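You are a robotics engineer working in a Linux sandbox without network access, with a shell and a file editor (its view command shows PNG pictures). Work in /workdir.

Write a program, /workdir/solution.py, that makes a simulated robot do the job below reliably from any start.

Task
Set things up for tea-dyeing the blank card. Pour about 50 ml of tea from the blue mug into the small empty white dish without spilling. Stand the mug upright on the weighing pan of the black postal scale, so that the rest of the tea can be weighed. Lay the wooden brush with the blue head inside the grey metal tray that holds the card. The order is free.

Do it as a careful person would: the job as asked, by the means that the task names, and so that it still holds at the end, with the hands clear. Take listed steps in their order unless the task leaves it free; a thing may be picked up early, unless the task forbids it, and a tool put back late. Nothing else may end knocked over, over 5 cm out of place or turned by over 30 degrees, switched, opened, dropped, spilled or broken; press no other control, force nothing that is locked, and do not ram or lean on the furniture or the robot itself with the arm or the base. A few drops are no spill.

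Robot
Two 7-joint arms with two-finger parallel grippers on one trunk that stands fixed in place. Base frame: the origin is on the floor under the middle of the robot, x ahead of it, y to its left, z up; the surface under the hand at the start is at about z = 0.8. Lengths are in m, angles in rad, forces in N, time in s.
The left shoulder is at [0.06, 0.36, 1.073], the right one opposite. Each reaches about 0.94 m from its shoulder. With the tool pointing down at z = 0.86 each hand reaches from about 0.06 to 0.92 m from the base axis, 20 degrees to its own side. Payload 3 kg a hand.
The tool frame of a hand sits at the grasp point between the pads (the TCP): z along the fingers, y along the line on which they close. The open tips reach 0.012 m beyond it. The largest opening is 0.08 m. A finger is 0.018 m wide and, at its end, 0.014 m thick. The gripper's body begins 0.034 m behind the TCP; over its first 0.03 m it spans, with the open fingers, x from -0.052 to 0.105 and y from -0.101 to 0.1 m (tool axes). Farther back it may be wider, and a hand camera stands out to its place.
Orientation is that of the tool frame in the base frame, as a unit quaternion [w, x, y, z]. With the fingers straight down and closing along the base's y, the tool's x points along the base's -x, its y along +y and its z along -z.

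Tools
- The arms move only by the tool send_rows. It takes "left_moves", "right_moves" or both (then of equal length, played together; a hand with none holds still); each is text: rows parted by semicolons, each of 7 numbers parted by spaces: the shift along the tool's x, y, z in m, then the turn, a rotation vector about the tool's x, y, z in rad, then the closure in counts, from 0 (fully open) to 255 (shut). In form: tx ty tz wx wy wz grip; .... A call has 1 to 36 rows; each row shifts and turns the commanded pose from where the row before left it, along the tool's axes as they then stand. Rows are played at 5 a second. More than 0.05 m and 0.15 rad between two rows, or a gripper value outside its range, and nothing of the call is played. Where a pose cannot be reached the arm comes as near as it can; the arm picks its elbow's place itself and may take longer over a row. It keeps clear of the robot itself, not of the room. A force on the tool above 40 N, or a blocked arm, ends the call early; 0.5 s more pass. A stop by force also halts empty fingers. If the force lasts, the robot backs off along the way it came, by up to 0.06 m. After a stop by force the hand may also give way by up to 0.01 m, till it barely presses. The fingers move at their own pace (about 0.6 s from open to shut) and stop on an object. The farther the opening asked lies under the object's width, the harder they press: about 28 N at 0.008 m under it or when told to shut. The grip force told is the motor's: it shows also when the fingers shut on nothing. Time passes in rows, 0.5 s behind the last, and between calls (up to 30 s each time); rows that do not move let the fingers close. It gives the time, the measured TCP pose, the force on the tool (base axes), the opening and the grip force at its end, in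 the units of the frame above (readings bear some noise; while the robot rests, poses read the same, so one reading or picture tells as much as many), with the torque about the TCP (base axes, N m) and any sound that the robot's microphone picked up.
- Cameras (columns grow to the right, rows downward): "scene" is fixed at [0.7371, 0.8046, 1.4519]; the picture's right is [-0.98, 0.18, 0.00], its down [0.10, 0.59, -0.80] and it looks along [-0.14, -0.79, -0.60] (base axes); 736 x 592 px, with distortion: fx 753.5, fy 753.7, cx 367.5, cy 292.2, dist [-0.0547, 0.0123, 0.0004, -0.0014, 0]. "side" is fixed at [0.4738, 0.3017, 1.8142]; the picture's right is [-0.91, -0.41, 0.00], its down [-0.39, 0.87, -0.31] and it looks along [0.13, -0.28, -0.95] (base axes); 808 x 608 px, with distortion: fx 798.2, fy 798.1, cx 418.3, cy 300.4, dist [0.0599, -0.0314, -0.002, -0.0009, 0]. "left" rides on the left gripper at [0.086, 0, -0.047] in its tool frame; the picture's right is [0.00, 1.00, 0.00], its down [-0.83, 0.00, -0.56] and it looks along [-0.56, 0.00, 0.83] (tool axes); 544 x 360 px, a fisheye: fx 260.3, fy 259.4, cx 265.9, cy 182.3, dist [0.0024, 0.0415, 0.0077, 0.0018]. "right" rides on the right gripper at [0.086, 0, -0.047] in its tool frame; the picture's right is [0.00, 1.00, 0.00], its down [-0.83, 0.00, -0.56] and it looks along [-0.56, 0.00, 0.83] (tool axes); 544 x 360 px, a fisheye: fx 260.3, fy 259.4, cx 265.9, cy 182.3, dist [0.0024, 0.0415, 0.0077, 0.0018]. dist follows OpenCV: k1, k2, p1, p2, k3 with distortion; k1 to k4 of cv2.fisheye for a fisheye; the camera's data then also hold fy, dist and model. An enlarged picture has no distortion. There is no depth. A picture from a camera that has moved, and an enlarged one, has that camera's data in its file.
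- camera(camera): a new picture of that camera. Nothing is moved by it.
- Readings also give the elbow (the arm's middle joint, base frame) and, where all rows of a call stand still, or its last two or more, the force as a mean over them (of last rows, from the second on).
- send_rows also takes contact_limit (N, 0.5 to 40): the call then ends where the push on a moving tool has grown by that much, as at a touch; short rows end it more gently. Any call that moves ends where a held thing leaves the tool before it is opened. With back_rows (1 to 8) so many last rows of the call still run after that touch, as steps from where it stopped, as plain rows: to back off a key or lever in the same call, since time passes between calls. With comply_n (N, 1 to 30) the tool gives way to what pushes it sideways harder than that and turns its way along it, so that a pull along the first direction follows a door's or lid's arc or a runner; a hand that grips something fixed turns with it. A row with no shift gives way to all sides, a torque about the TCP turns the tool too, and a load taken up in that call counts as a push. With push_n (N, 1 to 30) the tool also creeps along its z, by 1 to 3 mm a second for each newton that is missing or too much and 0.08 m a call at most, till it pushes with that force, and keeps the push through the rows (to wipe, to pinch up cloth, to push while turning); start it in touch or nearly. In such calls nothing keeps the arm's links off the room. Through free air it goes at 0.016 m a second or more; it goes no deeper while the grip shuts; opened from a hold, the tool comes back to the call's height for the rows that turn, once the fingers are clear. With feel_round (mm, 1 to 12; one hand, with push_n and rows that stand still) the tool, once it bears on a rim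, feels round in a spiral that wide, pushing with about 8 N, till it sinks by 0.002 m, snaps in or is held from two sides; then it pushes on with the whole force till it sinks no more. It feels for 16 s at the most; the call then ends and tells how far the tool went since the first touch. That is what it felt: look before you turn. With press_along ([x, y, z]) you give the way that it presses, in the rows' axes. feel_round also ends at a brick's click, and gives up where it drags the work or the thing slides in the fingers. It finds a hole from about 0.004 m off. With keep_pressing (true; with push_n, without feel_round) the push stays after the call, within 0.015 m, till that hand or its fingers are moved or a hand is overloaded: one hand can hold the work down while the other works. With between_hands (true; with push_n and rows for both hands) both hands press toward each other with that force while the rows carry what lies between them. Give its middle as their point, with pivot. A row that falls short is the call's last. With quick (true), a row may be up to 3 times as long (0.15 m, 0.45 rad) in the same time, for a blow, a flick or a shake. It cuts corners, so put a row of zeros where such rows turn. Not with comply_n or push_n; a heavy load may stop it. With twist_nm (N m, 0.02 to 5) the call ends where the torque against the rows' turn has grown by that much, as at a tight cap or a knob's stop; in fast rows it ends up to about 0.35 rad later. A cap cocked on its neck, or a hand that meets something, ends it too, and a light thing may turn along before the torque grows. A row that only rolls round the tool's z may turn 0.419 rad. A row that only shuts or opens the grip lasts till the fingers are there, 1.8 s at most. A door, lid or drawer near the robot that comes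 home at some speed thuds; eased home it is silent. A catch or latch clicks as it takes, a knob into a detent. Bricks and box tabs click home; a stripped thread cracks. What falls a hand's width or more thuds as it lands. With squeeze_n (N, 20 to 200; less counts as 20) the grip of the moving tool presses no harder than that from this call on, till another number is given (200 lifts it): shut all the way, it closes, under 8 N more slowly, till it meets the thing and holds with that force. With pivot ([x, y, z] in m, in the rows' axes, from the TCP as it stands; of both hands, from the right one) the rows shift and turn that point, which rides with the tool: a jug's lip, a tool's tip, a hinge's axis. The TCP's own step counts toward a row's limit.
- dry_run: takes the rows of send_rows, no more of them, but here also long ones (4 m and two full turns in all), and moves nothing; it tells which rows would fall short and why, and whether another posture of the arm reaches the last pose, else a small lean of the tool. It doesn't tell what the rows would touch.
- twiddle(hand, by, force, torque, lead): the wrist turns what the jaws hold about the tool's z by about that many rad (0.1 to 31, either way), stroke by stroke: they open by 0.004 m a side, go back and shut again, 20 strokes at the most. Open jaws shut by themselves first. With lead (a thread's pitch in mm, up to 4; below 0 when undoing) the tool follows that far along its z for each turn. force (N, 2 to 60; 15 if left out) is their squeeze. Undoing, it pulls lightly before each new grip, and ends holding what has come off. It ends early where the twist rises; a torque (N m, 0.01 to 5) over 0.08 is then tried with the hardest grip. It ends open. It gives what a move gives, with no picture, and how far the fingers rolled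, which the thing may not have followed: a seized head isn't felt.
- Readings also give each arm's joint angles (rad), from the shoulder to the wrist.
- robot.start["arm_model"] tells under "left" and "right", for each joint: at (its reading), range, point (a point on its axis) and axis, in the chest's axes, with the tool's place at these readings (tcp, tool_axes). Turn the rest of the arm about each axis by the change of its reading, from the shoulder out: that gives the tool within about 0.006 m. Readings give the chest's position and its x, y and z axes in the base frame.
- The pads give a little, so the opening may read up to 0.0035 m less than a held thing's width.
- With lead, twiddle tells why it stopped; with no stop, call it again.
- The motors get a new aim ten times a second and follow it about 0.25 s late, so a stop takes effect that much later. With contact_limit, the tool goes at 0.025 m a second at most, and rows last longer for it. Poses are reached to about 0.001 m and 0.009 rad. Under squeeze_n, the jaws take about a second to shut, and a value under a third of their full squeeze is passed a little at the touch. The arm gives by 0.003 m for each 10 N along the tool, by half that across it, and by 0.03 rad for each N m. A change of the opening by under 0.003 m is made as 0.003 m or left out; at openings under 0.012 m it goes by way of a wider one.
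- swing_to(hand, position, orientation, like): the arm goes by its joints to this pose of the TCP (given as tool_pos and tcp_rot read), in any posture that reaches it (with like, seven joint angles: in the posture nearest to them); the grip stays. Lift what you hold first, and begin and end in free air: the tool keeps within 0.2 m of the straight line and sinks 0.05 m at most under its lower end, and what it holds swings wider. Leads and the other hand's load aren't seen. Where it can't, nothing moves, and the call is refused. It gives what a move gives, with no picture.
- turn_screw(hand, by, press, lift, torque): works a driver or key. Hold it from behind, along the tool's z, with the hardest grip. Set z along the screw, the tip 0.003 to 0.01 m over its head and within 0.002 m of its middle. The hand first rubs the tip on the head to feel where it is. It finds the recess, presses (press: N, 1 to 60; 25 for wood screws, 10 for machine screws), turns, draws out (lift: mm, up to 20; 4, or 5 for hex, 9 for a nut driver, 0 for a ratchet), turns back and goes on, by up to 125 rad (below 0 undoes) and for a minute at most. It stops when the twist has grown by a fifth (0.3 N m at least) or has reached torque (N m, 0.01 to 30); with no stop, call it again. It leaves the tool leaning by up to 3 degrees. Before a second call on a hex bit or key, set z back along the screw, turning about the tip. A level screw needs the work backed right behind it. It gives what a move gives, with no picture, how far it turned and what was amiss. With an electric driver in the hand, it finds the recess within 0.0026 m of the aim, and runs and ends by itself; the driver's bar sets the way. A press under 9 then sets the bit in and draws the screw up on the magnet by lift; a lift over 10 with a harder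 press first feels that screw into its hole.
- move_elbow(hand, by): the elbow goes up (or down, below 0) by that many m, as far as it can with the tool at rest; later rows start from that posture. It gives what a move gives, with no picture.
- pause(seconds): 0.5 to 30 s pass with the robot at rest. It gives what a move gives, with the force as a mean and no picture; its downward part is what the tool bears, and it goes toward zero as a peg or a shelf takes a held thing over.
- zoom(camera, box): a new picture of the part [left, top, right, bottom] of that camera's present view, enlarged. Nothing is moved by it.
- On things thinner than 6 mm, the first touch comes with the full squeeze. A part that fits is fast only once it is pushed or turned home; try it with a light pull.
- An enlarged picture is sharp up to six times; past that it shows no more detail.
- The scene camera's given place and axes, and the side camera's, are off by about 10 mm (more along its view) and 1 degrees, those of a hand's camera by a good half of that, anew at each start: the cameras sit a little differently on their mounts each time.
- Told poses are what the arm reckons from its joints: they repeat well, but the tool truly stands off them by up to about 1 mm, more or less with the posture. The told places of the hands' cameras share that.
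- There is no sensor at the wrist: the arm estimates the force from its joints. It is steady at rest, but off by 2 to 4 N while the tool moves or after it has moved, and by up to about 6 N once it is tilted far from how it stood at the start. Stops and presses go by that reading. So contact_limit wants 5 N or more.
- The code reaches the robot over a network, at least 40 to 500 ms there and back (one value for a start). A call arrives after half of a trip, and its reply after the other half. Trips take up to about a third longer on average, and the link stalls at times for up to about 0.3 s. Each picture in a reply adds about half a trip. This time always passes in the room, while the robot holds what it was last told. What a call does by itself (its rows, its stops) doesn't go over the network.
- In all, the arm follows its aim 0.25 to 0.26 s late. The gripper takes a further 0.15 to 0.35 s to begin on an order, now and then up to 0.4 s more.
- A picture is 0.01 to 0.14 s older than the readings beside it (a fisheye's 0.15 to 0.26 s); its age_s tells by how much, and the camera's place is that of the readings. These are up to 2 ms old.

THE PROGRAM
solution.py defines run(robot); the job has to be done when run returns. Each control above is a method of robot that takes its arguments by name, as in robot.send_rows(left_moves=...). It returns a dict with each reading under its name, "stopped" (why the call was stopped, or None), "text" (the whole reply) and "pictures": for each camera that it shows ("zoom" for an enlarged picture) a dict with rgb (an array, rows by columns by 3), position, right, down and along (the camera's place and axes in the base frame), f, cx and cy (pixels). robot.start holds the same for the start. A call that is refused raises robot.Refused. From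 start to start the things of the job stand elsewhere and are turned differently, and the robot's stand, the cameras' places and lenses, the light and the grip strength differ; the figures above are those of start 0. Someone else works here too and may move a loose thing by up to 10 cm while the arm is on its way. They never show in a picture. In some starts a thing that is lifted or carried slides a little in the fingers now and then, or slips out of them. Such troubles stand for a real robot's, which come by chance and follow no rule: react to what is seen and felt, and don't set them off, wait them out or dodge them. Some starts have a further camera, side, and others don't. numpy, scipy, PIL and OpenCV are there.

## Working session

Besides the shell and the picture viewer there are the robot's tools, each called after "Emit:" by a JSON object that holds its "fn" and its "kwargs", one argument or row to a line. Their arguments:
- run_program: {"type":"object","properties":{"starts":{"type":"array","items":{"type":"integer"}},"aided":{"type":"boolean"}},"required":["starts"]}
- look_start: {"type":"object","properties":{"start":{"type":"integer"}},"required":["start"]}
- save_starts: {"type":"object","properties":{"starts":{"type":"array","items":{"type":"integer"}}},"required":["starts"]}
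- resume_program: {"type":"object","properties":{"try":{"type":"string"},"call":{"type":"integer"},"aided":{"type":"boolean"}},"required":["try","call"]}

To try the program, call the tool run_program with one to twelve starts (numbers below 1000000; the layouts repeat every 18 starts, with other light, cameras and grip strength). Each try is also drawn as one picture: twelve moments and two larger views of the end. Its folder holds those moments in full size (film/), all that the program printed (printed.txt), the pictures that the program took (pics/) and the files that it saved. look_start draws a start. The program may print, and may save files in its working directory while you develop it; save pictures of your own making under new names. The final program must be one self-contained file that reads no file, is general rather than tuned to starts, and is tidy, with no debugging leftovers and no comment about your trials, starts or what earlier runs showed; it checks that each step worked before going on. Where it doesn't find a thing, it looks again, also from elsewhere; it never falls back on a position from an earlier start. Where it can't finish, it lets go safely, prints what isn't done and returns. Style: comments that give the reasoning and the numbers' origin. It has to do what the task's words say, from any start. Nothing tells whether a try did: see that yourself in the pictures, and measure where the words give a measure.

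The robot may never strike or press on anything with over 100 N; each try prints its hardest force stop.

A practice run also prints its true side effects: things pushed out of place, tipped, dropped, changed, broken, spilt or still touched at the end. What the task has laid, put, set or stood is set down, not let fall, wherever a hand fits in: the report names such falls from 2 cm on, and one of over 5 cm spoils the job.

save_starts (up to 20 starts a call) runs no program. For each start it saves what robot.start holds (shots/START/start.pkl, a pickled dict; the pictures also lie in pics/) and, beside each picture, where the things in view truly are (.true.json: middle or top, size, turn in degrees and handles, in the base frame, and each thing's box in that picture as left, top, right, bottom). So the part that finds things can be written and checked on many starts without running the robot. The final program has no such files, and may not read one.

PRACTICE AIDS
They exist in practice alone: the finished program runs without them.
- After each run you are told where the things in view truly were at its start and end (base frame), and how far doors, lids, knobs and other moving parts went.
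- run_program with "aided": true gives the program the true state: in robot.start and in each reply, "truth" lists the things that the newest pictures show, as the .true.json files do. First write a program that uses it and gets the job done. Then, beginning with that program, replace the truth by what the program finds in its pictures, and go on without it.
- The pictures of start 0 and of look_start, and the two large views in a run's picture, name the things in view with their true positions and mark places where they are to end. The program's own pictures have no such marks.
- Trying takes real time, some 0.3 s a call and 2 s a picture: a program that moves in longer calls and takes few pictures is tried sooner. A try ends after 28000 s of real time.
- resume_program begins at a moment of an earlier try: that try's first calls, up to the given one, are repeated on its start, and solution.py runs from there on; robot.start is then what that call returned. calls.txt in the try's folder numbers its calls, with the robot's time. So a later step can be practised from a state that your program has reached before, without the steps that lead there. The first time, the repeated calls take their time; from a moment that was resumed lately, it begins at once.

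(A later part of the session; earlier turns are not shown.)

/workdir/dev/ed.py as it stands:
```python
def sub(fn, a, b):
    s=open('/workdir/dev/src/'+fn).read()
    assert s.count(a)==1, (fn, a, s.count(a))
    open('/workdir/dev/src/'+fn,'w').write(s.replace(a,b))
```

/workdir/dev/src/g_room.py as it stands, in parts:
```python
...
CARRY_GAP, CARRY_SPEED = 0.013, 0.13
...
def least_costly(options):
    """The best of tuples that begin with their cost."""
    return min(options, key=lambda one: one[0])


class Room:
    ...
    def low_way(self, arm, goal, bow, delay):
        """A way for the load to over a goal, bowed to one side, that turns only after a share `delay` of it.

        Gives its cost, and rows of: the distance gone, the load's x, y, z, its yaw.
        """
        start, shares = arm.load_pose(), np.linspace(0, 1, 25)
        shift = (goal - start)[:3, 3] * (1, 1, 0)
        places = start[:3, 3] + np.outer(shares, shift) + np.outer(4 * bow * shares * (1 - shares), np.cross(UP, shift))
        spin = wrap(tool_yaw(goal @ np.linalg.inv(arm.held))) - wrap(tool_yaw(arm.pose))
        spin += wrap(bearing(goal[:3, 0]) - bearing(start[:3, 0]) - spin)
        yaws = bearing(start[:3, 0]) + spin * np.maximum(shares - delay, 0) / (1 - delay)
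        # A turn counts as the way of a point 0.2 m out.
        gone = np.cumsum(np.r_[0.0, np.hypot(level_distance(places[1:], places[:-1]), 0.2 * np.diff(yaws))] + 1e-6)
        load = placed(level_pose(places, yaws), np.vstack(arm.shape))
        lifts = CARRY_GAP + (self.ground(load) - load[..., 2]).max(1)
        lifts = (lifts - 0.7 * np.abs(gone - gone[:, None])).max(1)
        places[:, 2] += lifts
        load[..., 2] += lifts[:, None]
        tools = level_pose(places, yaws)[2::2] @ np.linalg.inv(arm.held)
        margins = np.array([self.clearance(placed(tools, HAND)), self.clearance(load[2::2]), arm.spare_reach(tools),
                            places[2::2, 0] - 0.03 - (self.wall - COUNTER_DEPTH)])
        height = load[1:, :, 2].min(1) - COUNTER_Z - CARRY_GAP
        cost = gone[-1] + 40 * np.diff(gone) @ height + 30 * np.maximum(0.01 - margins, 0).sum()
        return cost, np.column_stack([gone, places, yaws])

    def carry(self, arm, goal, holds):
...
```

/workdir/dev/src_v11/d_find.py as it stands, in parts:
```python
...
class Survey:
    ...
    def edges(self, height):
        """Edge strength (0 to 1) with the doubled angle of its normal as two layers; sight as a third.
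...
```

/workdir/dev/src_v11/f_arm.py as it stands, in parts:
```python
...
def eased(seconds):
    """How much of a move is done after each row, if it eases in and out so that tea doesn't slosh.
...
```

Emit:
{"fn": "resume_program", "kwargs": {
  "try": "059_start16203",
  "call": 23
}}

```text
start 16203: the program ran to its end; ended at 41 s after 0 calls; force stops 0; side effects: dye tray was pushed out of place; tea mug is still touched; picture: runs/060_start16203/film.png
truly, at the start (base frame, m): mug middle [0.801, 0.057, 0.847], turned -19.0 degrees; dye dish middle [0.58, 0.134, 0.815], turned -90.0 degrees; postal scale pan top [0.628, 0.274, 0.818], turned -90.0 degrees; paste brush middle [0.833, -0.129, 0.806], turned 156.0 degrees; dyeing tray top [0.61, -0.046, 0.802], turned -90.0 degrees; spray bottle trigger middle [0.83, -0.266, 0.98], turned to -0.0 degrees (shut 0.0, open 20.0); postal scale tare button middle [0.524, 0.219, 0.819], slid to -0.0 (shut 0.0, open 0.002); postal scale middle [0.61, 0.274, 0.809], turned -90.0 degrees; spray bottle middle [0.83, -0.297, 0.912], turned -90.0 degrees; bee seal die middle [0.55, 0.51, 0.844], turned -90.0 degrees; dyeing tray middle [0.61, -0.046, 0.807], turned -90.0 degrees; blank dyeing card middle [0.61, -0.046, 0.802], turned -87.0 degrees; wax pellet middle [0.629, 0.401, 0.805], turned -39.0 degrees; wax pellet middle [0.631, 0.423, 0.805], turned -56.0 degrees; wax pellet middle [0.651, 0.404, 0.805], turned 29.0 degrees; wax pellet middle [0.633, 0.442, 0.805], turned -73.0 degrees
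truly, at the end (base frame, m): mug middle [0.687, -0.002, 0.854], turned -31.0 degrees; dye dish middle [0.58, 0.134, 0.815], turned -90.0 degrees; postal scale pan top [0.628, 0.274, 0.818], turned -90.0 degrees; paste brush middle [0.833, -0.129, 0.806], turned 156.0 degrees; dyeing tray top [0.559, -0.062, 0.802], turned -81.0 degrees; blank dyeing card middle [0.56, -0.061, 0.802], turned -78.0 degrees; dyeing tray middle [0.559, -0.062, 0.807], turned -81.0 degrees; postal scale tare button middle [0.524, 0.219, 0.819], slid to -0.0 (shut 0.0, open 0.002); spray bottle trigger middle [0.83, -0.266, 0.98], turned to -0.0 degrees (shut 0.0, open 20.0); postal scale middle [0.61, 0.274, 0.809], turned -90.0 degrees; spray bottle middle [0.83, -0.297, 0.912], turned -90.0 degrees; right supply cupboard door middle [0.487, -0.148, 0.64], turned to 0.0 degrees (shut 0.0, open 108.0); sponge middle [0.59, -0.35, 0.816]; paste tin middle [0.84, 0.354, 0.811], turned -90.0 degrees; wax pellet middle [0.629, 0.401, 0.805], turned -39.0 degrees; wax pellet middle [0.651, 0.404, 0.805], turned 29.0 degrees
truly, parts that move: spray bottle trigger turns from 0 (shut) to 20 (open) degrees: -0 at the start, -0 to -0 on the way, -0 at the end; postal scale tare button slides from 0 (shut) to 2 (open) mm: -0 at the start, -0 to -0 on the way, -0 at the end; right supply cupboard door turns from 0 (shut) to 108 (open) degrees: 0 at the start, 0 to 0 on the way, 0 at the end
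stopped None
text t: 40.7
left_tool_pos: [0.6569, -0.0282, 0.9078]
left_tcp_rot: [0.056, 0.104, 0.993, 0.012]
left_wrist_force: [1.5, 0.0, -2.8]
left_moment: [-0.13, -0.02, -0.02]
left_grip_width: 0.0052
left_grip_force: 23.3
left_joint angles: [0.4, 0.648, 0.229, 1.6, -0.284, 0.836, 0.552]
left_elbow: [0.287, 0.244, 1.277]
right_tool_pos: [0.3803, -0.3003, 1.1199]
right_tcp_rot: [0.051, 0.0, 0.999, 0.002]
right_wrist_force: [1.7, 0.2, -1.4]
right_moment: [-0.18, 0.14, 0.06]
right_grip_width: 0.0801
right_grip_force: 0.0
right_joint angles: [0.223, -0.817, -0.024, 2.683, -0.04, 1.176, 0.218]
right_elbow: [-0.1091, -0.401, 1.3488]
left joints allow a turn about the tool's z of: [4.538, -2.094]
chest position: [0.0002, -0.0001, 1.0729]
chest axes: [[1.0, 0.0, -0.0001], [0.0, 1.0, 0.0], [0.0001, 0.0, 1.0]]
t 40.7
left_tool_pos [0.6569, -0.0282, 0.9078]
left_tcp_rot [0.056, 0.104, 0.993, 0.012]
left_wrist_force [1.5, 0.0, -2.8]
left_moment [-0.13, -0.02, -0.02]
left_grip_width 0.0052
left_grip_force 23.3
left_joint angles [0.4, 0.648, 0.229, 1.6, -0.284, 0.836, 0.552]
left_elbow [0.287, 0.244, 1.277]
right_tool_pos [0.3803, -0.3003, 1.1199]
right_tcp_rot [0.051, 0.0, 0.999, 0.002]
right_wrist_force [1.7, 0.2, -1.4]
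right_moment [-0.18, 0.14, 0.06]
right_grip_width 0.0801
right_grip_force 0.0
right_joint angles [0.223, -0.817, -0.024, 2.683, -0.04, 1.176, 0.218]
right_elbow [-0.1091, -0.401, 1.3488]
left joints allow a turn about the tool's z of [4.538, -2.094]
chest position [0.0002, -0.0001, 1.0729]
chest axes [[1.0, 0.0, -0.0001], [0.0, 1.0, 0.0], [0.0001, 0.0, 1.0]]
```

Emit:
{"fn": "resume_program", "kwargs": {
  "try": "059_start16203",
  "call": 25
}}

```text
start 16203: the program ran to its end; ended at 43 s after 0 calls; force stops 0; side effects: dye tray was pushed out of place; picture: runs/061_start16203/film.png
truly, at the start (base frame, m): mug middle [0.801, 0.057, 0.847], turned -19.0 degrees; dye dish middle [0.58, 0.134, 0.815], turned -90.0 degrees; postal scale pan top [0.628, 0.274, 0.818], turned -90.0 degrees; paste brush middle [0.833, -0.129, 0.806], turned 156.0 degrees; dyeing tray top [0.61, -0.046, 0.802], turned -90.0 degrees; spray bottle trigger middle [0.83, -0.266, 0.98], turned to -0.0 degrees (shut 0.0, open 20.0); postal scale tare button middle [0.524, 0.219, 0.819], slid to -0.0 (shut 0.0, open 0.002); postal scale middle [0.61, 0.274, 0.809], turned -90.0 degrees; spray bottle middle [0.83, -0.297, 0.912], turned -90.0 degrees; bee seal die middle [0.55, 0.51, 0.844], turned -90.0 degrees; dyeing tray middle [0.61, -0.046, 0.807], turned -90.0 degrees; blank dyeing card middle [0.61, -0.046, 0.802], turned -87.0 degrees; wax pellet middle [0.629, 0.401, 0.805], turned -39.0 degrees; wax pellet middle [0.631, 0.423, 0.805], turned -56.0 degrees; wax pellet middle [0.651, 0.404, 0.805], turned 29.0 degrees; wax pellet middle [0.633, 0.442, 0.805], turned -73.0 degrees
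truly, at the end (base frame, m): mug middle [0.679, -0.021, 0.847], turned -42.0 degrees; dye dish middle [0.58, 0.134, 0.815], turned -90.0 degrees; postal scale pan top [0.628, 0.274, 0.818], turned -90.0 degrees; paste brush middle [0.833, -0.129, 0.806], turned 156.0 degrees; dyeing tray top [0.542, -0.069, 0.802], turned -78.0 degrees; blank dyeing card middle [0.544, -0.068, 0.802], turned -76.0 degrees; dyeing tray middle [0.542, -0.069, 0.807], turned -78.0 degrees; spray bottle trigger middle [0.83, -0.266, 0.98], turned to -0.0 degrees (shut 0.0, open 20.0); postal scale tare button middle [0.524, 0.219, 0.819], slid to -0.0 (shut 0.0, open 0.002); spray bottle middle [0.83, -0.297, 0.912], turned -90.0 degrees; postal scale middle [0.61, 0.274, 0.809], turned -90.0 degrees; sponge middle [0.59, -0.35, 0.816]; right supply cupboard door middle [0.487, -0.148, 0.64], turned to 0.0 degrees (shut 0.0, open 108.0); paste tin middle [0.84, 0.354, 0.811], turned -90.0 degrees; wax pellet middle [0.629, 0.401, 0.805], turned -39.0 degrees; wax pellet middle [0.651, 0.404, 0.805], turned 29.0 degrees
truly, parts that move: spray bottle trigger turns from 0 (shut) to 20 (open) degrees: -0 at the start, -0 to -0 on the way, -0 at the end; postal scale tare button slides from 0 (shut) to 2 (open) mm: -0 at the start, -0 to -0 on the way, -0 at the end; right supply cupboard door turns from 0 (shut) to 108 (open) degrees: 0 at the start, 0 to 0 on the way, 0 at the end
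stopped stopped in row 4 (left hand): the held thing left the tool; the commanded pose is now the measured one
text t: 42.9
left_tool_pos: [0.6614, -0.0274, 0.9296]
left_tcp_rot: [-0.023, 0.103, 0.994, 0.007]
left_wrist_force: [0.7, 0.8, -0.3]
left_moment: [-0.18, 0.01, 0.14]
left_grip_width: 0.0
left_grip_force: 16.6
left_joint angles: [0.368, 0.707, 0.271, 1.412, -0.187, 1.096, 0.464]
left_elbow: [0.3, 0.244, 1.261]
right_tool_pos: [0.3803, -0.3001, 1.12]
right_tcp_rot: [0.051, -0.001, 0.999, 0.001]
right_wrist_force: [1.8, 1.6, 0.2]
right_moment: [-0.38, 0.13, 0.22]
right_grip_width: 0.0801
right_grip_force: 0.0
right_joint angles: [0.223, -0.817, -0.024, 2.683, -0.04, 1.176, 0.218]
right_elbow: [-0.1091, -0.401, 1.3488]
left joints allow a turn about the tool's z of: [4.363, -1.745]
chest position: [0.0001, 0.0, 1.0729]
chest axes: [[1.0, 0.0, 0.0], [0.0, 1.0, -0.0001], [0.0, 0.0001, 1.0]]
stopped in row 4 (left hand): the held thing left the tool; the commanded pose is now the measured one
t 42.9
left_tool_pos [0.6614, -0.0274, 0.9296]
left_tcp_rot [-0.023, 0.103, 0.994, 0.007]
left_wrist_force [0.7, 0.8, -0.3]
left_moment [-0.18, 0.01, 0.14]
left_grip_width 0.0
left_grip_force 16.6
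left_joint angles [0.368, 0.707, 0.271, 1.412, -0.187, 1.096, 0.464]
left_elbow [0.3, 0.244, 1.261]
right_tool_pos [0.3803, -0.3001, 1.12]
right_tcp_rot [0.051, -0.001, 0.999, 0.001]
right_wrist_force [1.8, 1.6, 0.2]
right_moment [-0.38, 0.13, 0.22]
right_grip_width 0.0801
right_grip_force 0.0
right_joint angles [0.223, -0.817, -0.024, 2.683, -0.04, 1.176, 0.218]
right_elbow [-0.1091, -0.401, 1.3488]
left joints allow a turn about the tool's z of [4.363, -1.745]
chest position [0.0001, 0.0, 1.0729]
chest axes [[1.0, 0.0, 0.0], [0.0, 1.0, -0.0001], [0.0, 0.0001, 1.0]]
stopped in row 4 (left hand) the held thing left the tool; the commanded pose is now the measured one
```

```bash
cd /workdir; cp dev/final_v3.py solution.py; python3 dev/fin.py 59; grep -n "def slid_mug" -A32 dev/src/e_close.py; grep -n "def fit_mug" -A48 dev/src/e_close.py; grep -n "SPREAD" dev/src/*.py; ls dev/exp; cat dev/exp/slip4.py; cat dev/x.sh
```

```text
126:def slid_mug(view, last, handle, tcp):
127-    """Roughly how a held mug hangs now: since its last pose it may have sunk, swung and drooped."""
128-    tries = (0.0, 0.0, np.arange(0.002, -0.025, -0.002), np.radians(np.arange(-16, 17, 2)),
129-             np.radians(np.arange(-4, 21, 2)))
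130-    outline = mug_outline(view, last, handle, tcp)
131-    return best_shifted(view, view.blueness() / 15, outline, last, tcp, tries, HELD_SPREAD, 4)
132-
133-
134-def brush_outline():
135-    """The edges of the brush in its own frame; outward is where the picture turns from brown toward blue."""
136-    x, y = np.eye(3)[:2]
137-    rows = [((BRUSH_TAIL + 0.008) * x + 0.008 * heading(angle) - 0.001 * UP, heading(angle + np.pi / 2), heading(angle))
138-            for angle in np.radians(np.arange(120, 241, 15))]
139-    for side in (1, -1):
140-        rows += [((at, side * np.interp(at, *BRUSH_HANDLE.T), -0.001), x, side * y)
141-                 for at in np.arange(-0.09, 0.041, 0.01)]
142-        rows += [((at, side * BRUSH_WIDTH / 2, 0.001), x, -side * y) for at in np.linspace(BRUSH_NECK + 0.005, 0.09, 4)]
143-    for aside in np.linspace(-0.009, 0.009, 6):
144-        rows += [((BRUSH_NECK, aside, 0.0), y, x), ((BRUSH_TIP, 1.6 * aside, -0.002), y, -x)]
145-    return np.stack(rows, 1)
146-
147-
148-def held_brush(view, last, tcp, lifted):
149-    """The pose of the brush between the pads. Lying, it can be further along or askew; lifted, it can sink and tip."""
150-    red, _, blue = np.moveaxis(np.log(view.balanced + 8.0), -1, 0)
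151-    if lifted:
152-        tries = (np.linspace(-0.002, 0.002, 3), 0.0, np.linspace(-0.006, 0.006, 9),
153-                 0.0, np.radians(np.arange(-24, 25)), np.radians(np.arange(-3, 4)))
154-    else:
155-        tries = (np.linspace(-0.012, 0.012, 25), np.linspace(-0.002, 0.002, 9), 0.0,
156-                 0.0, 0.0, np.radians(np.arange(-12, 12.1, 0.5)))
157-    spread = (0.005, 0.002, 0.005, 1.0, 0.15, 0.1)
158-    return best_shifted(view, (red - blue) / 0.6, brush_outline(), last, tcp, tries, spread, 2.5)
161:def fit_mug(view, guess, handle, tcp, spread):
162-    """The pose of a mug right before the hand, and the share of its outline that was found.
163-
164-    A mug's pose has its origin in the middle of the rim and z up its axis; `handle` is the
165-    handle's direction in it. `spread` is how far it may be off the guess, as for shifted().
166-    """
167-    outline = mug_outline(view, guess, handle, tcp)
168-    outline = outline[:, view.shows(view.pixels(placed(guess, outline[0])), 6)]
169-    reaches = (20, 9, 4, 2) if spread is STANDING_SPREAD else (7, 4, 2)
170-    change, on_edge = fit_outline(view, view.blueness(), lambda by: placed_outline(shifted(guess, tcp, by), outline),
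171-                                  np.zeros(5), spread, reaches, 2.0, -1)
172-    print("mugfit", np.round(change[:3] * 1000, 1), np.round(np.degrees(change[3:]), 1), len(on_edge), round(on_edge.mean(), 2))  #DEV
173-    return shifted(guess, tcp, change), on_edge.mean()
174-
175-
dev/src/e_close.py:4:STANDING_SPREAD = (0.006, 0.006, 0.001, 0.004, 0.004)
dev/src/e_close.py:5:HELD_SPREAD = (0.0006, 0.0015, 0.006, 0.1, 0.04)
dev/src/e_close.py:131:    return best_shifted(view, view.blueness() / 15, outline, last, tcp, tries, HELD_SPREAD, 4)
dev/src/e_close.py:169:    reaches = (20, 9, 4, 2) if spread is STANDING_SPREAD else (7, 4, 2)
dev/src/h_mug.py:197:            seen, found = fit_mug(arm.look(), standing, self.handle, arm.pose[:3, 3], STANDING_SPREAD)
dev/src/h_mug.py:227:        seen, found = fit_mug(self.view, guess, self.handle, tcp, HELD_SPREAD)
drag.py
drag2.py
droprim.py
edge.py
elbow.py
fall.py
fallk.py
flush.py
grip.py
hang.py
head.py
keys.py
pour2.py
pourexp.py
slip1.py
slip2.py
slip3.py
slip4.py
stamp.py
def mugtruth(r):
    for t in r['truth']:
        if t['name']=='mug': return t
def run(robot):
    np.set_printoptions(suppress=True, linewidth=200, legacy="1.25")
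    room=Room(robot); job=TeaJob(room); room.survey("mug","dish","scale")
    for rep in range(REPS):
        job.pick_up(); arm=job.arm
        if rep==0: home=job.origin.copy(); home[0,3]=min(home[0,3],room.wall-0.13)
        st=job.origin.copy(); st[:3,3]=home[:3,3]
        p0=st@np.linalg.inv(job.held)
        last=[None]; first=[None]
        def show(tag):
            t=mugtruth(robot.camera(camera=arm.name)); r=arm.last
            d=(np.array(t['centre'])-arm.pose[:3,3])*1000
            if last[0] is None or abs(d[2]-last[0][2])>1.8 or arm.stopped:
                _b.print(rep, tag, r['t'], 'foot %.3f'%t['foot_top_z'][0], arm.width, np.round(d,1), t['tilt'], (arm.stopped or '')[:70]); last[0]=d
            if first[0] is None: first[0]=d
            return d[2]<first[0][2]-8 or arm.width<0.002
        show('lifted')
        mode=MODES[rep%len(MODES)]
        for k in range(14):
            sh={'low':(0,0.04*(k%2),0.02),'high':(0,0.04*(k%2),0.10),'updown':(0,0,0.02+0.06*(k%2)),'fast':(0,0.10*(k%2),0.03)}[mode]
            arm.go(frame(sh)@p0, speed=0.13)
            if show('%s %d'%(mode,k)): break
        _b.print('end', arm.last['t'])
        arm.go(raised(p0,0.03),speed=0.1)
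        arm.feel_down(0.04); arm.set_grip(grip_for(PINCH_OPENING)); arm.load=[]
        arm.go(raised(arm.pose,0.06)); arm.set_grip(OPEN)
        room.mug=Thing(st[:3,3],0,radius=MUG_RADIUS); room.mug.yaw=bearing(st[:3,0])+job.handle
#!/bin/bash
cd /workdir/dev; cat src/[a-z]_*.py exp/$1.py > /workdir/solution.py; shift; for l in "$@"; do echo "$l" >> /workdir/solution.py; done
```

View /workdir/dev/m.png

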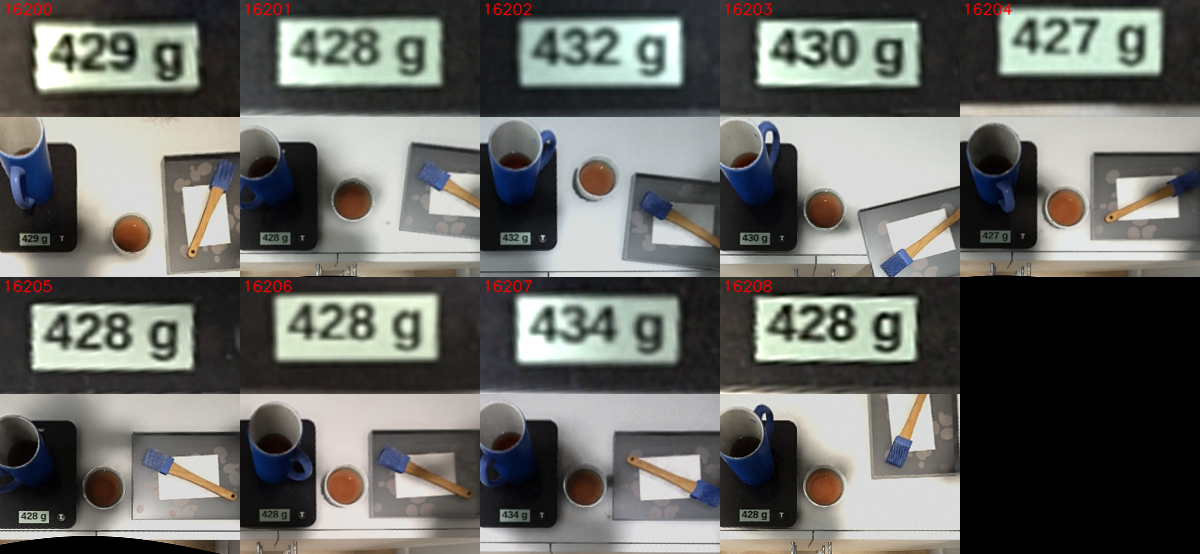

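```bash
cd /workdir/dev; cat src/i_brush.py; cat src/j_run.py; grep -n "low_way" -r src exp *.py | head
```

```text
# ------------------------------------------------------------------ the brush

TRAY_FLOOR = 0.002
HANDLE_WIDTH = 0.02
# The brush in its own frame: origin on top of its middle, x toward the head.
BRUSH = np.vstack([box_points((first, -width / 2, -BRUSH_THICKNESS), (last, width / 2, top), 0.03)
                   for first, last, width, top in ((BRUSH_TAIL, BRUSH_NECK, HANDLE_WIDTH, 0.0),
                                                   (BRUSH_NECK, BRUSH_TIP, BRUSH_WIDTH, 0.003))])
# The brush can tip between the pads, and a low end would drag the tray along by its rim. So it is
# carried as if it hung 0.009 m lower than it does.
SAGGING_BRUSH = BRUSH - 0.009 * UP
# Where along the brush the fingers may take it, and what that costs: the middle of the handle is
# best; the head is for when nothing else can be got at.
GRIP_SPOTS = {-0.07: 0.18, -0.04: 0.09, -0.015: 0.015, 0.005: 0.045, 0.025: 0.1, 0.056: 0.9, 0.085: 1.5}


def gripped_width(along):
    """The most that the brush measures across, under pads that are 0.018 m wide."""
    return BRUSH_WIDTH if along > BRUSH_NECK else 2 * np.interp(along + 0.009, *BRUSH_HANDLE.T)


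class BrushJob:
    """Lays the brush in the tray, taking it by the handle and carrying it low."""

    def __init__(self, room):
        self.room = room
        self.arm = None
        self.view = None        # the last picture of the held brush
        self.fumbles = 0        # grasps that have failed since the brush was last held or slid

    def room_in_tray(self, lying):
        """The least distance from the brush to the outside of the tray's rim."""
        return -self.room.tray.beside(placed(lying, BRUSH)).max()

    def how_it_lies(self, arm, view):
        """The pose of the brush that this view has just shown.

        After a slip it may rest on something, such as the tray's rim. Where that could be, a second
        view from beside the first tells how high it lies.
        """
        room, brush = self.room, self.room.brush
        if self.room_in_tray(brush.pose()) > 0.012 or room.clearance(placed(brush.pose(), BRUSH), brush) > 0.006:
            return brush.pose()
        options = []
        for aside in (-0.12, 0.12, -0.08, 0.08):
            pose = frame(aside * heading(brush.yaw + np.pi / 2)) @ arm.pose
            cost = (pose[0, 3] - 10 * abs(aside) + penalty(arm.spare_reach(pose), 0.005, 0.03)
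                    + penalty(room.room_round(arm, pose), 0.012, 0.035))
            options.append((cost, arm, [pose]))
        best = room.cheapest(options)
        if best is None or not room.travel(arm, best[2][0]):
            return brush.pose()
        second = arm.look()
        survey = Survey([second], brush)
        again = find_brush(survey, room.on_counter(survey, brush))
        if again is None or level_distance(again.place, brush.place) > 0.035:
            return brush.pose()
        lying = brush_in_space((view, second), (brush, again))
        print("space", np.round(lying[:3, 3], 4), round(np.degrees(bearing(lying[:3, 0]))), "ends", np.round((placed(lying, [(BRUSH_TAIL, 0, 0), (BRUSH_TIP, 0, 0)])[:, 2] - 0.808) * 1000))  #DEV
        brush.place, brush.yaw, brush.top = lying[:3, 3].copy(), bearing(lying[:3, 0]), placed(lying, BRUSH)[:, 2].max()
        return lying

    def laying_options(self, arm, held):
        """Ways to lay the brush, as (cost, arm, tool pose). Aslant, it has the most room all round."""
        tray, options, tool = self.room.tray, [], np.linalg.inv(held)
        middle = (*tray.place[:2], COUNTER_Z + TRAY_FLOOR + BRUSH_THICKNESS)
        for yaw in tray.yaw + np.radians([half + skew for half in (0, 180) for skew in (-35, -25, -12, 0, 12, 25, 35)]):
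            lying = level_pose(middle, yaw)
            pose = lying @ tool
            cost = (penalty(self.room_in_tray(lying), 0.012, 0.024) + 0.3 * abs(tool_yaw(pose))
                    + penalty(spare_turn(pose), 0.0, 0.3) + penalty(arm.spare_reach(pose), 0.01, 0.03))
            if np.isfinite(cost):
                cost += penalty(self.room.clearance(placed(pose, HAND), self.room.brush), 0.003, 0.015)
            options.append((cost, arm, [pose]))
        return options

    def finger_room(self, grasp, opening):
        """The least gap round the fingers. They may both be outside the tray, above its rim, or inside it."""
        room, fingers = self.room, placed(grasp, finger_points(opening))
        return max(room.clearance(fingers, room.brush), -0.006 - room.tray.beside(fingers).max())

    def plan_grasp(self, lying):
        """The arm, its tool pose and opening, and the brush's pose in the tool once the fingers shut; or None.

        Where the wall or the reach forbids gripping square across the handle, the fingers come
        down a little askew and swing the brush into line as they shut.
        """
        room, brush, options = self.room, self.room.brush, []
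        in_tray = room.tray.beside(brush.place) < 0
        head = Thing(placed(lying, [(BRUSH_NECK + BRUSH_TIP) / 2, 0, 0]), brush.yaw, (BRUSH_HEAD, BRUSH_WIDTH))
        for arm, flip, along, pitch in itertools.product(room.arms, (0, np.pi), GRIP_SPOTS, (0, 0.1, 0.2, 0.3, 0.4)):
            # The fingertips' lowest corner is level with the handle's underside.
            tcp = (along, 0.0, 0.0125 * np.cos(pitch) + 0.009 * np.sin(pitch) - BRUSH_THICKNESS)
            held, laying = np.linalg.inv(tool_pose(tcp, flip, pitch)), None
            for skew in np.radians([0, -10, 10, -20, 20]):
                grasp = lying @ tool_pose(tcp, flip + skew, pitch)
                cost = (level_distance(arm.pose[:3, 3], brush.place) + abs(skew) + 0.5 * pitch + GRIP_SPOTS[along]
                        + 0.1 * abs(tool_yaw(grasp)) + penalty(spare_turn(grasp), 0.0, 0.3)
                        + penalty(arm.spare_reach(raised(grasp, 0.08)), 0.003, 0.02))
                if not np.isfinite(cost):
                    continue
                width = (gripped_width(along) + 0.018 * abs(np.sin(skew))) / np.cos(skew)
                # A finger comes down 0.013 m off the handle, or else midway between it and what lies beside it.
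                margin = min(0.013, (self.finger_room(grasp, width + 0.026) + 0.013) / 2)
                opening, hand = width + 2 * margin, placed(grasp, HAND)
                cost += penalty(margin, 0.002, 0.011) + penalty(hand[:, 2].min() - COUNTER_Z, 0.008, 0.012)
                if not np.isfinite(cost):
                    continue
                laying = laying or least_costly(self.laying_options(arm, held))
                cost += laying[0] + penalty(room.clearance(hand, brush), 0.003, 0.02)
                cost += penalty(self.finger_room(grasp, opening), 0.001, 0.008)
                if along < BRUSH_NECK:
                    cost += penalty(head.gaps(placed(grasp, finger_points(opening))).min(), 0.005, 0.008)
                if skew and not in_tray:
                    cost += penalty(room.clearance(placed(grasp @ held, BRUSH), brush), 0.002, 0.01)
                options.append((cost, arm, [raised(grasp, 0.08), grasp, *laying[2]], opening, held))
        best = room.cheapest(options)
        if best is None:
            return None
        print("grasp", best[1].name, round(best[0], 2), np.round(best[2][1][:3, 3], 3), "yaw", round(np.degrees(tool_yaw(best[2][1]))), "pitch", round(np.arccos(min(1, -best[2][1][2, 2])), 2), round(best[3], 3), "along", np.round(np.linalg.inv(best[4])[0, 3], 3))  #DEV
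        return best[1], best[2][1], best[3], best[4]

    def slide_worth(self, lying, shift, along):
        """The room for a hand `along` the shifted brush, less a little for the way; -inf if the way is barred."""
        room, brush, points = self.room, self.room.brush, placed(lying, BRUSH)
        way = room.clearance(points + np.linspace(0, shift, 6)[:, None], brush)
        if way.min() < min(way[0], 0.006) - 0.002 or points[:, 0].min() + shift[0] < room.wall - COUNTER_DEPTH + 0.03:
            return -np.inf
        square = tool_pose(placed(lying, (along, 0.0, 0.0)) + shift, wrap(2 * brush.yaw) / 2, 0.0)
        hand = placed(square, np.vstack([HAND, finger_points(0.045)]))
        return min(room.clearance(hand, brush), 0.015) - 0.05 * np.linalg.norm(shift)

    def sliding_option(self, arm, touch, shift, press, cost, body):
        poses = np.array([touch, frame(shift / 2) @ touch, frame(shift) @ touch])
        cost += (0.2 * abs(tool_yaw(touch)) + penalty(spare_turn(touch), 0.0, 0.3)
                 + penalty(arm.spare_reach(poses).min(), 0.005, 0.03)
                 + penalty(self.room.clearance(placed(poses, body), self.room.brush).min(), 0.001, 0.02))
        return cost, arm, [raised(touch, 0.04), *poses], press

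    def pushing_options(self, lying):
        """Ways to push the brush along by an end, with the fingertips 0.002 m over the counter."""
        brush, body, options = self.room.brush, np.vstack([HAND, finger_points(0.0)]), []
        for end, far in itertools.product((1, -1), (0.05, 0.08, 0.11)):
            shift = -end * far * heading(brush.yaw)
            worth = self.slide_worth(lying, shift, -0.05)
            tcp = (*placed(lying, (end * (BRUSH_TIP + 0.022), 0.0, 0.0))[:2], COUNTER_Z + 0.0125)
            for arm, quarter in itertools.product(self.room.arms, range(4) if worth > 0.002 else []):
                touch = tool_pose(tcp, brush.yaw + quarter * np.pi / 2, 0.0)
                options.append(self.sliding_option(arm, touch, shift - end * 0.01 * heading(brush.yaw), -0.002,
                                                   -100 * worth, body))
        return options

    def drawing_options(self, lying):
        """Ways to draw the brush along under the fingertips.

        The arm's give makes 5 to 10 N of pressing 0.0035 m; the rubber pads then hold better than the
        counter. They would jam if they went away from the shoulder or the way they lean, and are least
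        apt to when they trail behind the hand.
        """
        shifts = [far * heading(angle) for far in (0.03, 0.06, 0.09) for angle in np.radians(np.arange(0, 360, 20))]
        worths = np.array([self.slide_worth(lying, shift, 0.0) for shift in shifts])
        # The fingers slip more easily on the head, but its side stands further off a wall.
        spots = {(along, 0.0, 0.0): 3 * abs(along) for along in (-0.09, -0.065, -0.035, 0.0, 0.025)}
        spots.update({(0.052, aside, 0.003): 1.5 for aside in (-0.01, 0.01)})
        options = []
        for arm in self.room.arms:
            inward = np.where(shifts @ (lying[:3, 3] - arm.shoulder) <= 0, worths, -np.inf)
            shift, worth = shifts[inward.argmax()], inward.max()
            for spot, yaw, pitch in itertools.product(spots, np.radians(np.arange(-80, 81, 20)),
                                                      (0.0, 0.1, 0.25, 0.4, 0.55)):
                if pitch * (shift @ heading(yaw)) <= 0:
                    # Leaning fingers bear with their lower edge, which is 0.009 m off the middle.
                    touch = tool_pose(placed(lying, spot), yaw, pitch) @ frame((-0.009 if pitch else 0.0, 0.0, -0.0125))
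                    cost = abs(pitch - 0.25) + spots[spot] - 100 * worth
                    options.append(self.sliding_option(arm, touch, shift, 0.0035, cost, HAND))
        return options

    def slide_clear(self, lying):
        """Slide the brush, with the shut fingertips, to where a hand has room round it.

        Pushing it by an end is surest; where that gains nothing, as beside the wall, it is drawn by its top.
        """
        room = self.room
        best = room.cheapest(self.pushing_options(lying)) or room.cheapest(self.drawing_options(lying))
        if best is None:
            raise Trouble("neither hand can take hold of the brush")
        _, arm, (above, touch, _, end), press = best
        arm.grip, shift = SHUT, (end - touch)[:3, 3]
        print("slide", arm.name, round(best[0], 2), press, np.round(shift, 3), np.round(touch[:3, 3], 3), "yaw", round(np.degrees(tool_yaw(touch))), "pitch", round(np.arccos(min(1, -touch[2, 2])), 2))  #DEV
        if room.travel(arm, above) and arm.go(raised(touch, 0.016), contact_limit=8.0) and arm.feel_down(0.023):
            pressed = raised(arm.pose, -press)
            arm.play([pressed, pressed] + glide(pressed, frame(shift) @ pressed, 0.025), contact_limit=22.0)
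            print("slid", np.round(arm.pose[:3, 3] - touch[:3, 3], 4), arm.last[arm.name + "_wrist_force"])  #DEV
            room.brush.place += shift
        arm.go(raised(arm.pose, 0.05), speed=0.1)
        arm.set_grip(OPEN)

    def in_fingers(self):
        return self.arm.width > 0.005

    def holding(self):
        """Whether the brush is still in the fingers. If it has tipped between them, that is noted in its shape."""
        arm = self.arm
        if self.in_fingers():
            self.view = arm.look()
            seen = held_brush(self.view, arm.load_pose(), arm.pose[:3, 3], True)
            arm.shape = [placed(np.linalg.inv(arm.load_pose()) @ seen, BRUSH), SAGGING_BRUSH]
            print("  hangs", arm.last["t"], np.round(DEVOPT["fit"][0][:3] * 1000), np.round(np.degrees(DEVOPT["fit"][0][4:])), round(DEVOPT["fit"][1], 2), round((arm.shape[0][:, 2].min() + BRUSH_THICKNESS) * 1000), arm.width)  #DEV
        return self.in_fingers()

    def straddle(self, grasp, opening):
        """Lower the open fingers beside the handle. False if they meet something too high up.

        The handle is only 0.007 m thick, so the fingertips feel for the top that it lies on. Where
        it lies higher they stop a little under it, and above the tray's rim if that is between them.
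        """
        arm, tray, reach = self.arm, self.room.tray, opening / 2 + 0.014
        # A finger may just catch an edge, since places are known to about 0.003 m: then try to either side.
        beside = [grasp @ frame((0.0, aside, 0.0)) for aside in (-0.0035, 0.0035)]
        for pose in [grasp, *sorted(beside, key=lambda one: -self.finger_room(one, opening))]:
            tips = placed(pose, box_points((-0.009, -reach, 0.0125), (0.009, reach, 0.0125), 0.01))
            across_rim = tips[:, 2].min() > tray.top and tray.beside(tips).min() < 0 < tray.beside(tips).max() + 0.004
            further = min(0.006, tips[:, 2].min() - tray.top - 0.001) if across_rim else 0.006
            if arm.go(raised(pose, 0.008), contact_limit=8.0):
                arm.feel_down(0.008 + further)
                # Up by a hair, touch or no touch: fingertips that rest on the top jam as they shut.
                arm.go(raised(arm.pose, 0.001))
            print("touch", np.round(arm.pose[:3, 3] - grasp[:3, 3], 4), round(further, 4), arm.last[arm.name + "_wrist_force"])  #DEV
            if arm.pose[2, 3] < grasp[2, 3] + 0.006:
                return True
            arm.go(raised(arm.pose, 0.015), speed=0.1)
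        return False

    def push_over(self):
        """Tip a brush that stands on its edge between the fingers onto its face, toward the side with more room."""
        room, arm = self.room, self.arm
        # The fingertips meet the handle's upper half, and pass over the brush once it lies flat.
        start = raised(arm.pose, COUNTER_Z + 0.028 - arm.pose[2, 3])
        points = np.vstack([placed(start, HAND), placed(room.brush.pose(), BRUSH)])
        shift = max((aside * heading(tool_yaw(start) + np.pi / 2) for aside in (-0.03, 0.03)),
                    key=lambda one: room.clearance(points + one, room.brush))
        arm.set_grip(grip_for(0.04))
        if arm.go(start):
            arm.go(frame(shift) @ start, contact_limit=8.0)
        print("pushover", np.round(shift, 3), arm.width)  #DEV

    def pick_up(self):
        """True once the brush is in the hand, a little above where it lay."""
        room = self.room
        nearest = min(room.arms, key=lambda one: level_distance(one.shoulder, room.brush.place))
        view = room.find_again(nearest, "brush", 0.19)
        if view is None:
            return False
        lying = self.how_it_lies(nearest, view)
        # A grasp that has failed twice won't work a third time where the brush lies now.
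        plan = self.plan_grasp(lying) if self.fumbles < 2 else None
        if plan is None:
            self.fumbles = 0
            self.slide_clear(lying)
            return False
        arm, grasp, opening, held = plan
        self.arm, arm.grip = arm, grip_for(opening)
        if not room.travel(arm, raised(grasp, 0.04)):
            return False
        if not (shows_brush(arm.look(), lying) or "brush" in room.hard_to_see):
            room.look_for_missed(arm, "brush", 0.19)
            return False
        if self.straddle(grasp, opening):
            arm.set_grip(SHUT)
            print("shut", arm.width)  #DEV
            # The handle is 0.015 m wide or more; narrower than 0.0125 m, the brush is on its edge.
            if self.in_fingers() and arm.width < 0.0125:
                self.push_over()
            elif self.in_fingers() and arm.width < gripped_width(np.linalg.inv(held)[0, 3]) + 0.007:
                arm.take(held_brush(arm.look(), arm.pose @ held, arm.pose[:3, 3], False), [SAGGING_BRUSH], BRUSH_LEG)
                print("  lies", np.round(DEVOPT["fit"][0][:3] * 1000, 1), np.round(np.degrees(DEVOPT["fit"][0][5]), 1), round(DEVOPT["fit"][1], 2))  #DEV
                room.brush, self.fumbles = None, 0
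                return arm.go(raised(arm.pose, CARRY_GAP), speed=0.05) and self.in_fingers()
        self.fumbles += 1
        arm.set_grip(grip_for(opening))
        arm.go(raised(arm.pose, 0.08))
        arm.set_grip(OPEN)
        return False

    def take_to_tray(self):
        """Carry the brush to over the tray. False if it has to be put down elsewhere first."""
        room, arm = self.room, self.arm
        best = room.cheapest(self.laying_options(arm, arm.held))
        if best is None or not room.carry(arm, best[2][0] @ arm.held, self.holding):
            return False
        if still_there(self.view, room.tray) or "tray" in room.hard_to_see:
            return True
        self.let_go(room.tray)
        room.look_for_missed(arm, "tray", 0.27)
        return False

    def lay_down(self):
        """Feel for what lies under the brush, and let go."""
        room, arm = self.room, self.arm
        if self.in_fingers():
            arm.feel_down(0.07)
        print("lay", np.round(arm.pose[:3, 3], 4), arm.width, arm.last[arm.name + "_wrist_force"])  #DEV
        lying, arm.held = arm.load_pose(), None
        room.brush = Thing((*lying[:2, 3], COUNTER_Z + BRUSH_THICKNESS), bearing(lying[:3, 0]),
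                           (BRUSH_LENGTH, BRUSH_WIDTH))
        # Off the card by a hair first, or the opening fingers would drag it.
        arm.go(raised(arm.pose, 0.001))
        arm.set_grip(grip_for(arm.width + 0.018))
        arm.go(raised(arm.pose, 0.06), speed=0.1)
        arm.set_grip(OPEN)

    def let_go(self, missed=None):
        if self.arm is not None and self.arm.held is not None:
            self.room.carry_aside(self.arm, self.holding, missed)
            self.lay_down()

    def look_into_tray(self):
        room = self.room
        view, brush = room.find_again(self.arm, "tray", 0.27), None
        if view is not None:
            survey = Survey([view], room.brush)
            brush = find_brush(survey, room.on_counter(survey))
        if brush is None:
            room.survey("brush", "tray")
        else:
            room.brush = brush
            if not self.undone():
                self.how_it_lies(self.arm, view)
        print("laid", np.round(room.brush.place, 4), round(np.degrees(room.brush.yaw)), round(self.room_in_tray(room.brush.pose()), 4))  #DEV

    def undone(self):
        """What is left to do, by what was last seen. The tray's rim is 0.002 m thick."""
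        room = self.room
        laid = room.brush and room.tray and self.room_in_tray(room.brush.pose()) > 0.002
        return [] if laid else ["the brush is not in the tray"]

    def do(self):
        room = self.room
        if room.brush is None or room.tray is None:
            room.survey("brush", "tray")
        for _ in range(8):
            if self.arm is not None and room.tray.beside(room.brush.place) < BRUSH_LENGTH / 2:
                self.look_into_tray()
                if not self.undone():
                    return
            if self.pick_up() and self.take_to_tray():
                self.lay_down()
            self.let_go()


# ------------------------------------------------------------------ the whole job

def attempt(step, *arguments):
    """Do a step. However it fails, the program goes on, since a load may still have to be set down."""
    try:
        step(*arguments)
    except Exception as trouble:
        print(f"{type(trouble).__name__}: {trouble}")
        if not isinstance(trouble, Trouble): import traceback; print("Trouble", traceback.format_exc())  #DEV


def run(robot):
    np.set_printoptions(suppress=True, linewidth=200, legacy="1.25")  #DEV
    room = Room(robot)
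    jobs = left = [TeaJob(room), BrushJob(room)]
    jobs = left = [job for job in jobs if type(job).__name__ not in DEVOPT.get("skip", "")]  #DEV
    for _ in range(3):
        for job in left:
            attempt(job.do)
            attempt(job.let_go)
        # Someone else works here too, so all is looked over at the end, and put right if need be.
        attempt(room.survey, "mug", "scale", "brush", "tray")
        left = [job for job in jobs if job.undone()]
        if not left:
            break
    for arm in room.arms:
        attempt(room.rest, arm)
    print("elbows", DEVOPT["leftout"], DEVOPT["rightout"])  #DEV
    for job in left:
        print("Not done:", "; ".join(job.undone()))
src/g_room.py:88:    def low_way(self, arm, goal, bow, delay):
src/g_room.py:118:        _, way = least_costly(self.low_way(arm, goal, bow, delay)
final_v1.py:1027:    def low_way(self, arm, goal, bow, delay):
final_v1.py:1057:        _, way = least_costly(self.low_way(arm, goal, bow, delay)
final_v2.py:1027:    def low_way(self, arm, goal, bow, delay):
final_v2.py:1057:        _, way = least_costly(self.low_way(arm, goal, bow, delay)
final_v3.py:1027:    def low_way(self, arm, goal, bow, delay):
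final_v3.py:1057:        _, way = least_costly(self.low_way(arm, goal, bow, delay)
```

```bash
cd /workdir/dev; python3 - <<'E'
from ed import sub
sub('g_room.py','''        Gives its cost, and rows of: the distance gone, the load's x, y, z, its yaw.
''','''        Gives its cost; rows of the distance gone, the load's x, y, z and its yaw; and the distances
        at which the load is about to pass over an edge.
''')
sub('g_room.py','''        lifts = (lifts - 0.7 * np.abs(gone - gone[:, None])).max(1)
''','''        edges = gone[np.diff(lifts, prepend=0.0) > 0.004]
        lifts = (lifts - 0.7 * np.abs(gone - gone[:, None])).max(1)
''')
sub('g_room.py','''        return cost, np.column_stack([gone, places, yaws])
''','''        return cost, np.column_stack([gone, places, yaws]), edges
''')
sub('g_room.py','''        _, way = least_costly(self.low_way(arm, goal, bow, delay)
                              for delay in (0.0, 0.4) for bow in (0.0, -0.2, 0.2, -0.4, 0.4))
        legs = int(way[-1, 0] / arm.leg) + 1
        length, lowest = way[-1, 0] / legs, np.vstack(arm.shape)[:, 2].min()
        for leg in range(legs):
            gone = length * (leg + np.r_[0.0, eased(length / CARRY_SPEED), 1.0])
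''','''        _, way, edges = least_costly(self.low_way(arm, goal, bow, delay)
                                     for delay in (0.0, 0.4) for bow in (0.0, -0.2, 0.2, -0.4, 0.4))
        # A load that has sunk in the fingers would shove what it is to pass over, so legs end before edges.
        ends, lowest = [0.0], np.vstack(arm.shape)[:, 2].min()
        for mark in sorted({*edges, way[-1, 0]}):
            ends.extend(np.linspace(ends[-1], mark, int((mark - ends[-1]) / arm.leg) + 2)[1:])
        for begin, length in zip(ends, np.diff(ends)):
            gone = begin + length * np.r_[0.0, eased(length / CARRY_SPEED), 1.0]
''')
E
sed -n 86,136p src/g_room.py; cat ed.py; ./build.sh "DEVOPT.update(record=False,display=True)"; python3 -c "import ast;ast.parse(open('/workdir/solution.py').read())"
```

```text
        return all(arm.go(pose) for pose in ways[np.argmax(rooms > rooms.max() - 0.003)])

    def low_way(self, arm, goal, bow, delay):
        """A way for the load to over a goal, bowed to one side, that turns only after a share `delay` of it.

        Gives its cost; rows of the distance gone, the load's x, y, z and its yaw; and the distances
        at which the load is about to pass over an edge.
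        """
        start, shares = arm.load_pose(), np.linspace(0, 1, 25)
        shift = (goal - start)[:3, 3] * (1, 1, 0)
        places = start[:3, 3] + np.outer(shares, shift) + np.outer(4 * bow * shares * (1 - shares), np.cross(UP, shift))
        spin = wrap(tool_yaw(goal @ np.linalg.inv(arm.held))) - wrap(tool_yaw(arm.pose))
        spin += wrap(bearing(goal[:3, 0]) - bearing(start[:3, 0]) - spin)
        yaws = bearing(start[:3, 0]) + spin * np.maximum(shares - delay, 0) / (1 - delay)
        # A turn counts as the way of a point 0.2 m out.
        gone = np.cumsum(np.r_[0.0, np.hypot(level_distance(places[1:], places[:-1]), 0.2 * np.diff(yaws))] + 1e-6)
        load = placed(level_pose(places, yaws), np.vstack(arm.shape))
        lifts = CARRY_GAP + (self.ground(load) - load[..., 2]).max(1)
        edges = gone[np.diff(lifts, prepend=0.0) > 0.004]
        lifts = (lifts - 0.7 * np.abs(gone - gone[:, None])).max(1)
        places[:, 2] += lifts
        load[..., 2] += lifts[:, None]
        tools = level_pose(places, yaws)[2::2] @ np.linalg.inv(arm.held)
        margins = np.array([self.clearance(placed(tools, HAND)), self.clearance(load[2::2]), arm.spare_reach(tools),
                            places[2::2, 0] - 0.03 - (self.wall - COUNTER_DEPTH)])
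        height = load[1:, :, 2].min(1) - COUNTER_Z - CARRY_GAP
        cost = gone[-1] + 40 * np.diff(gone) @ height + 30 * np.maximum(0.01 - margins, 0).sum()
        return cost, np.column_stack([gone, places, yaws]), edges

    def carry(self, arm, goal, holds):
        """Take the load, upright, to over a pose. False if it is stopped, or holds() fails after a leg.

        What holds() notes of the load's pose and shape in the hand is made up for in the next leg.
        """
        _, way, edges = least_costly(self.low_way(arm, goal, bow, delay)
                                     for delay in (0.0, 0.4) for bow in (0.0, -0.2, 0.2, -0.4, 0.4))
        # A load that has sunk in the fingers would shove what it is to pass over, so legs end before edges.
        ends, lowest = [0.0], np.vstack(arm.shape)[:, 2].min()
        for mark in sorted({*edges, way[-1, 0]}):
            ends.extend(np.linspace(ends[-1], mark, int((mark - ends[-1]) / arm.leg) + 2)[1:])
        for begin, length in zip(ends, np.diff(ends)):
            gone = begin + length * np.r_[0.0, eased(length / CARRY_SPEED), 1.0]
            rows = np.array([np.interp(gone, way[:, 0], column) for column in way.T[1:]]).T
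            rows[:, 2] += lowest - np.vstack(arm.shape)[:, 2].min()
            first, *poses = level_pose(rows[:, :3], rows[:, 3]) @ np.linalg.inv(arm.held)
            done = arm.play(glide(arm.pose, first, 0.06) + poses)
            print("leg", arm.last["t"], round(length, 3), np.round(arm.pose[:3, 3], 3), arm.width)  #DEV
            if not (holds() and done):
                return False
        return True

def sub(fn, a, b):
    s=open('/workdir/dev/src/'+fn).read()
    assert s.count(a)==1, (fn, a, s.count(a))
    open('/workdir/dev/src/'+fn,'w').write(s.replace(a,b))
2005 /workdir/solution.py
```

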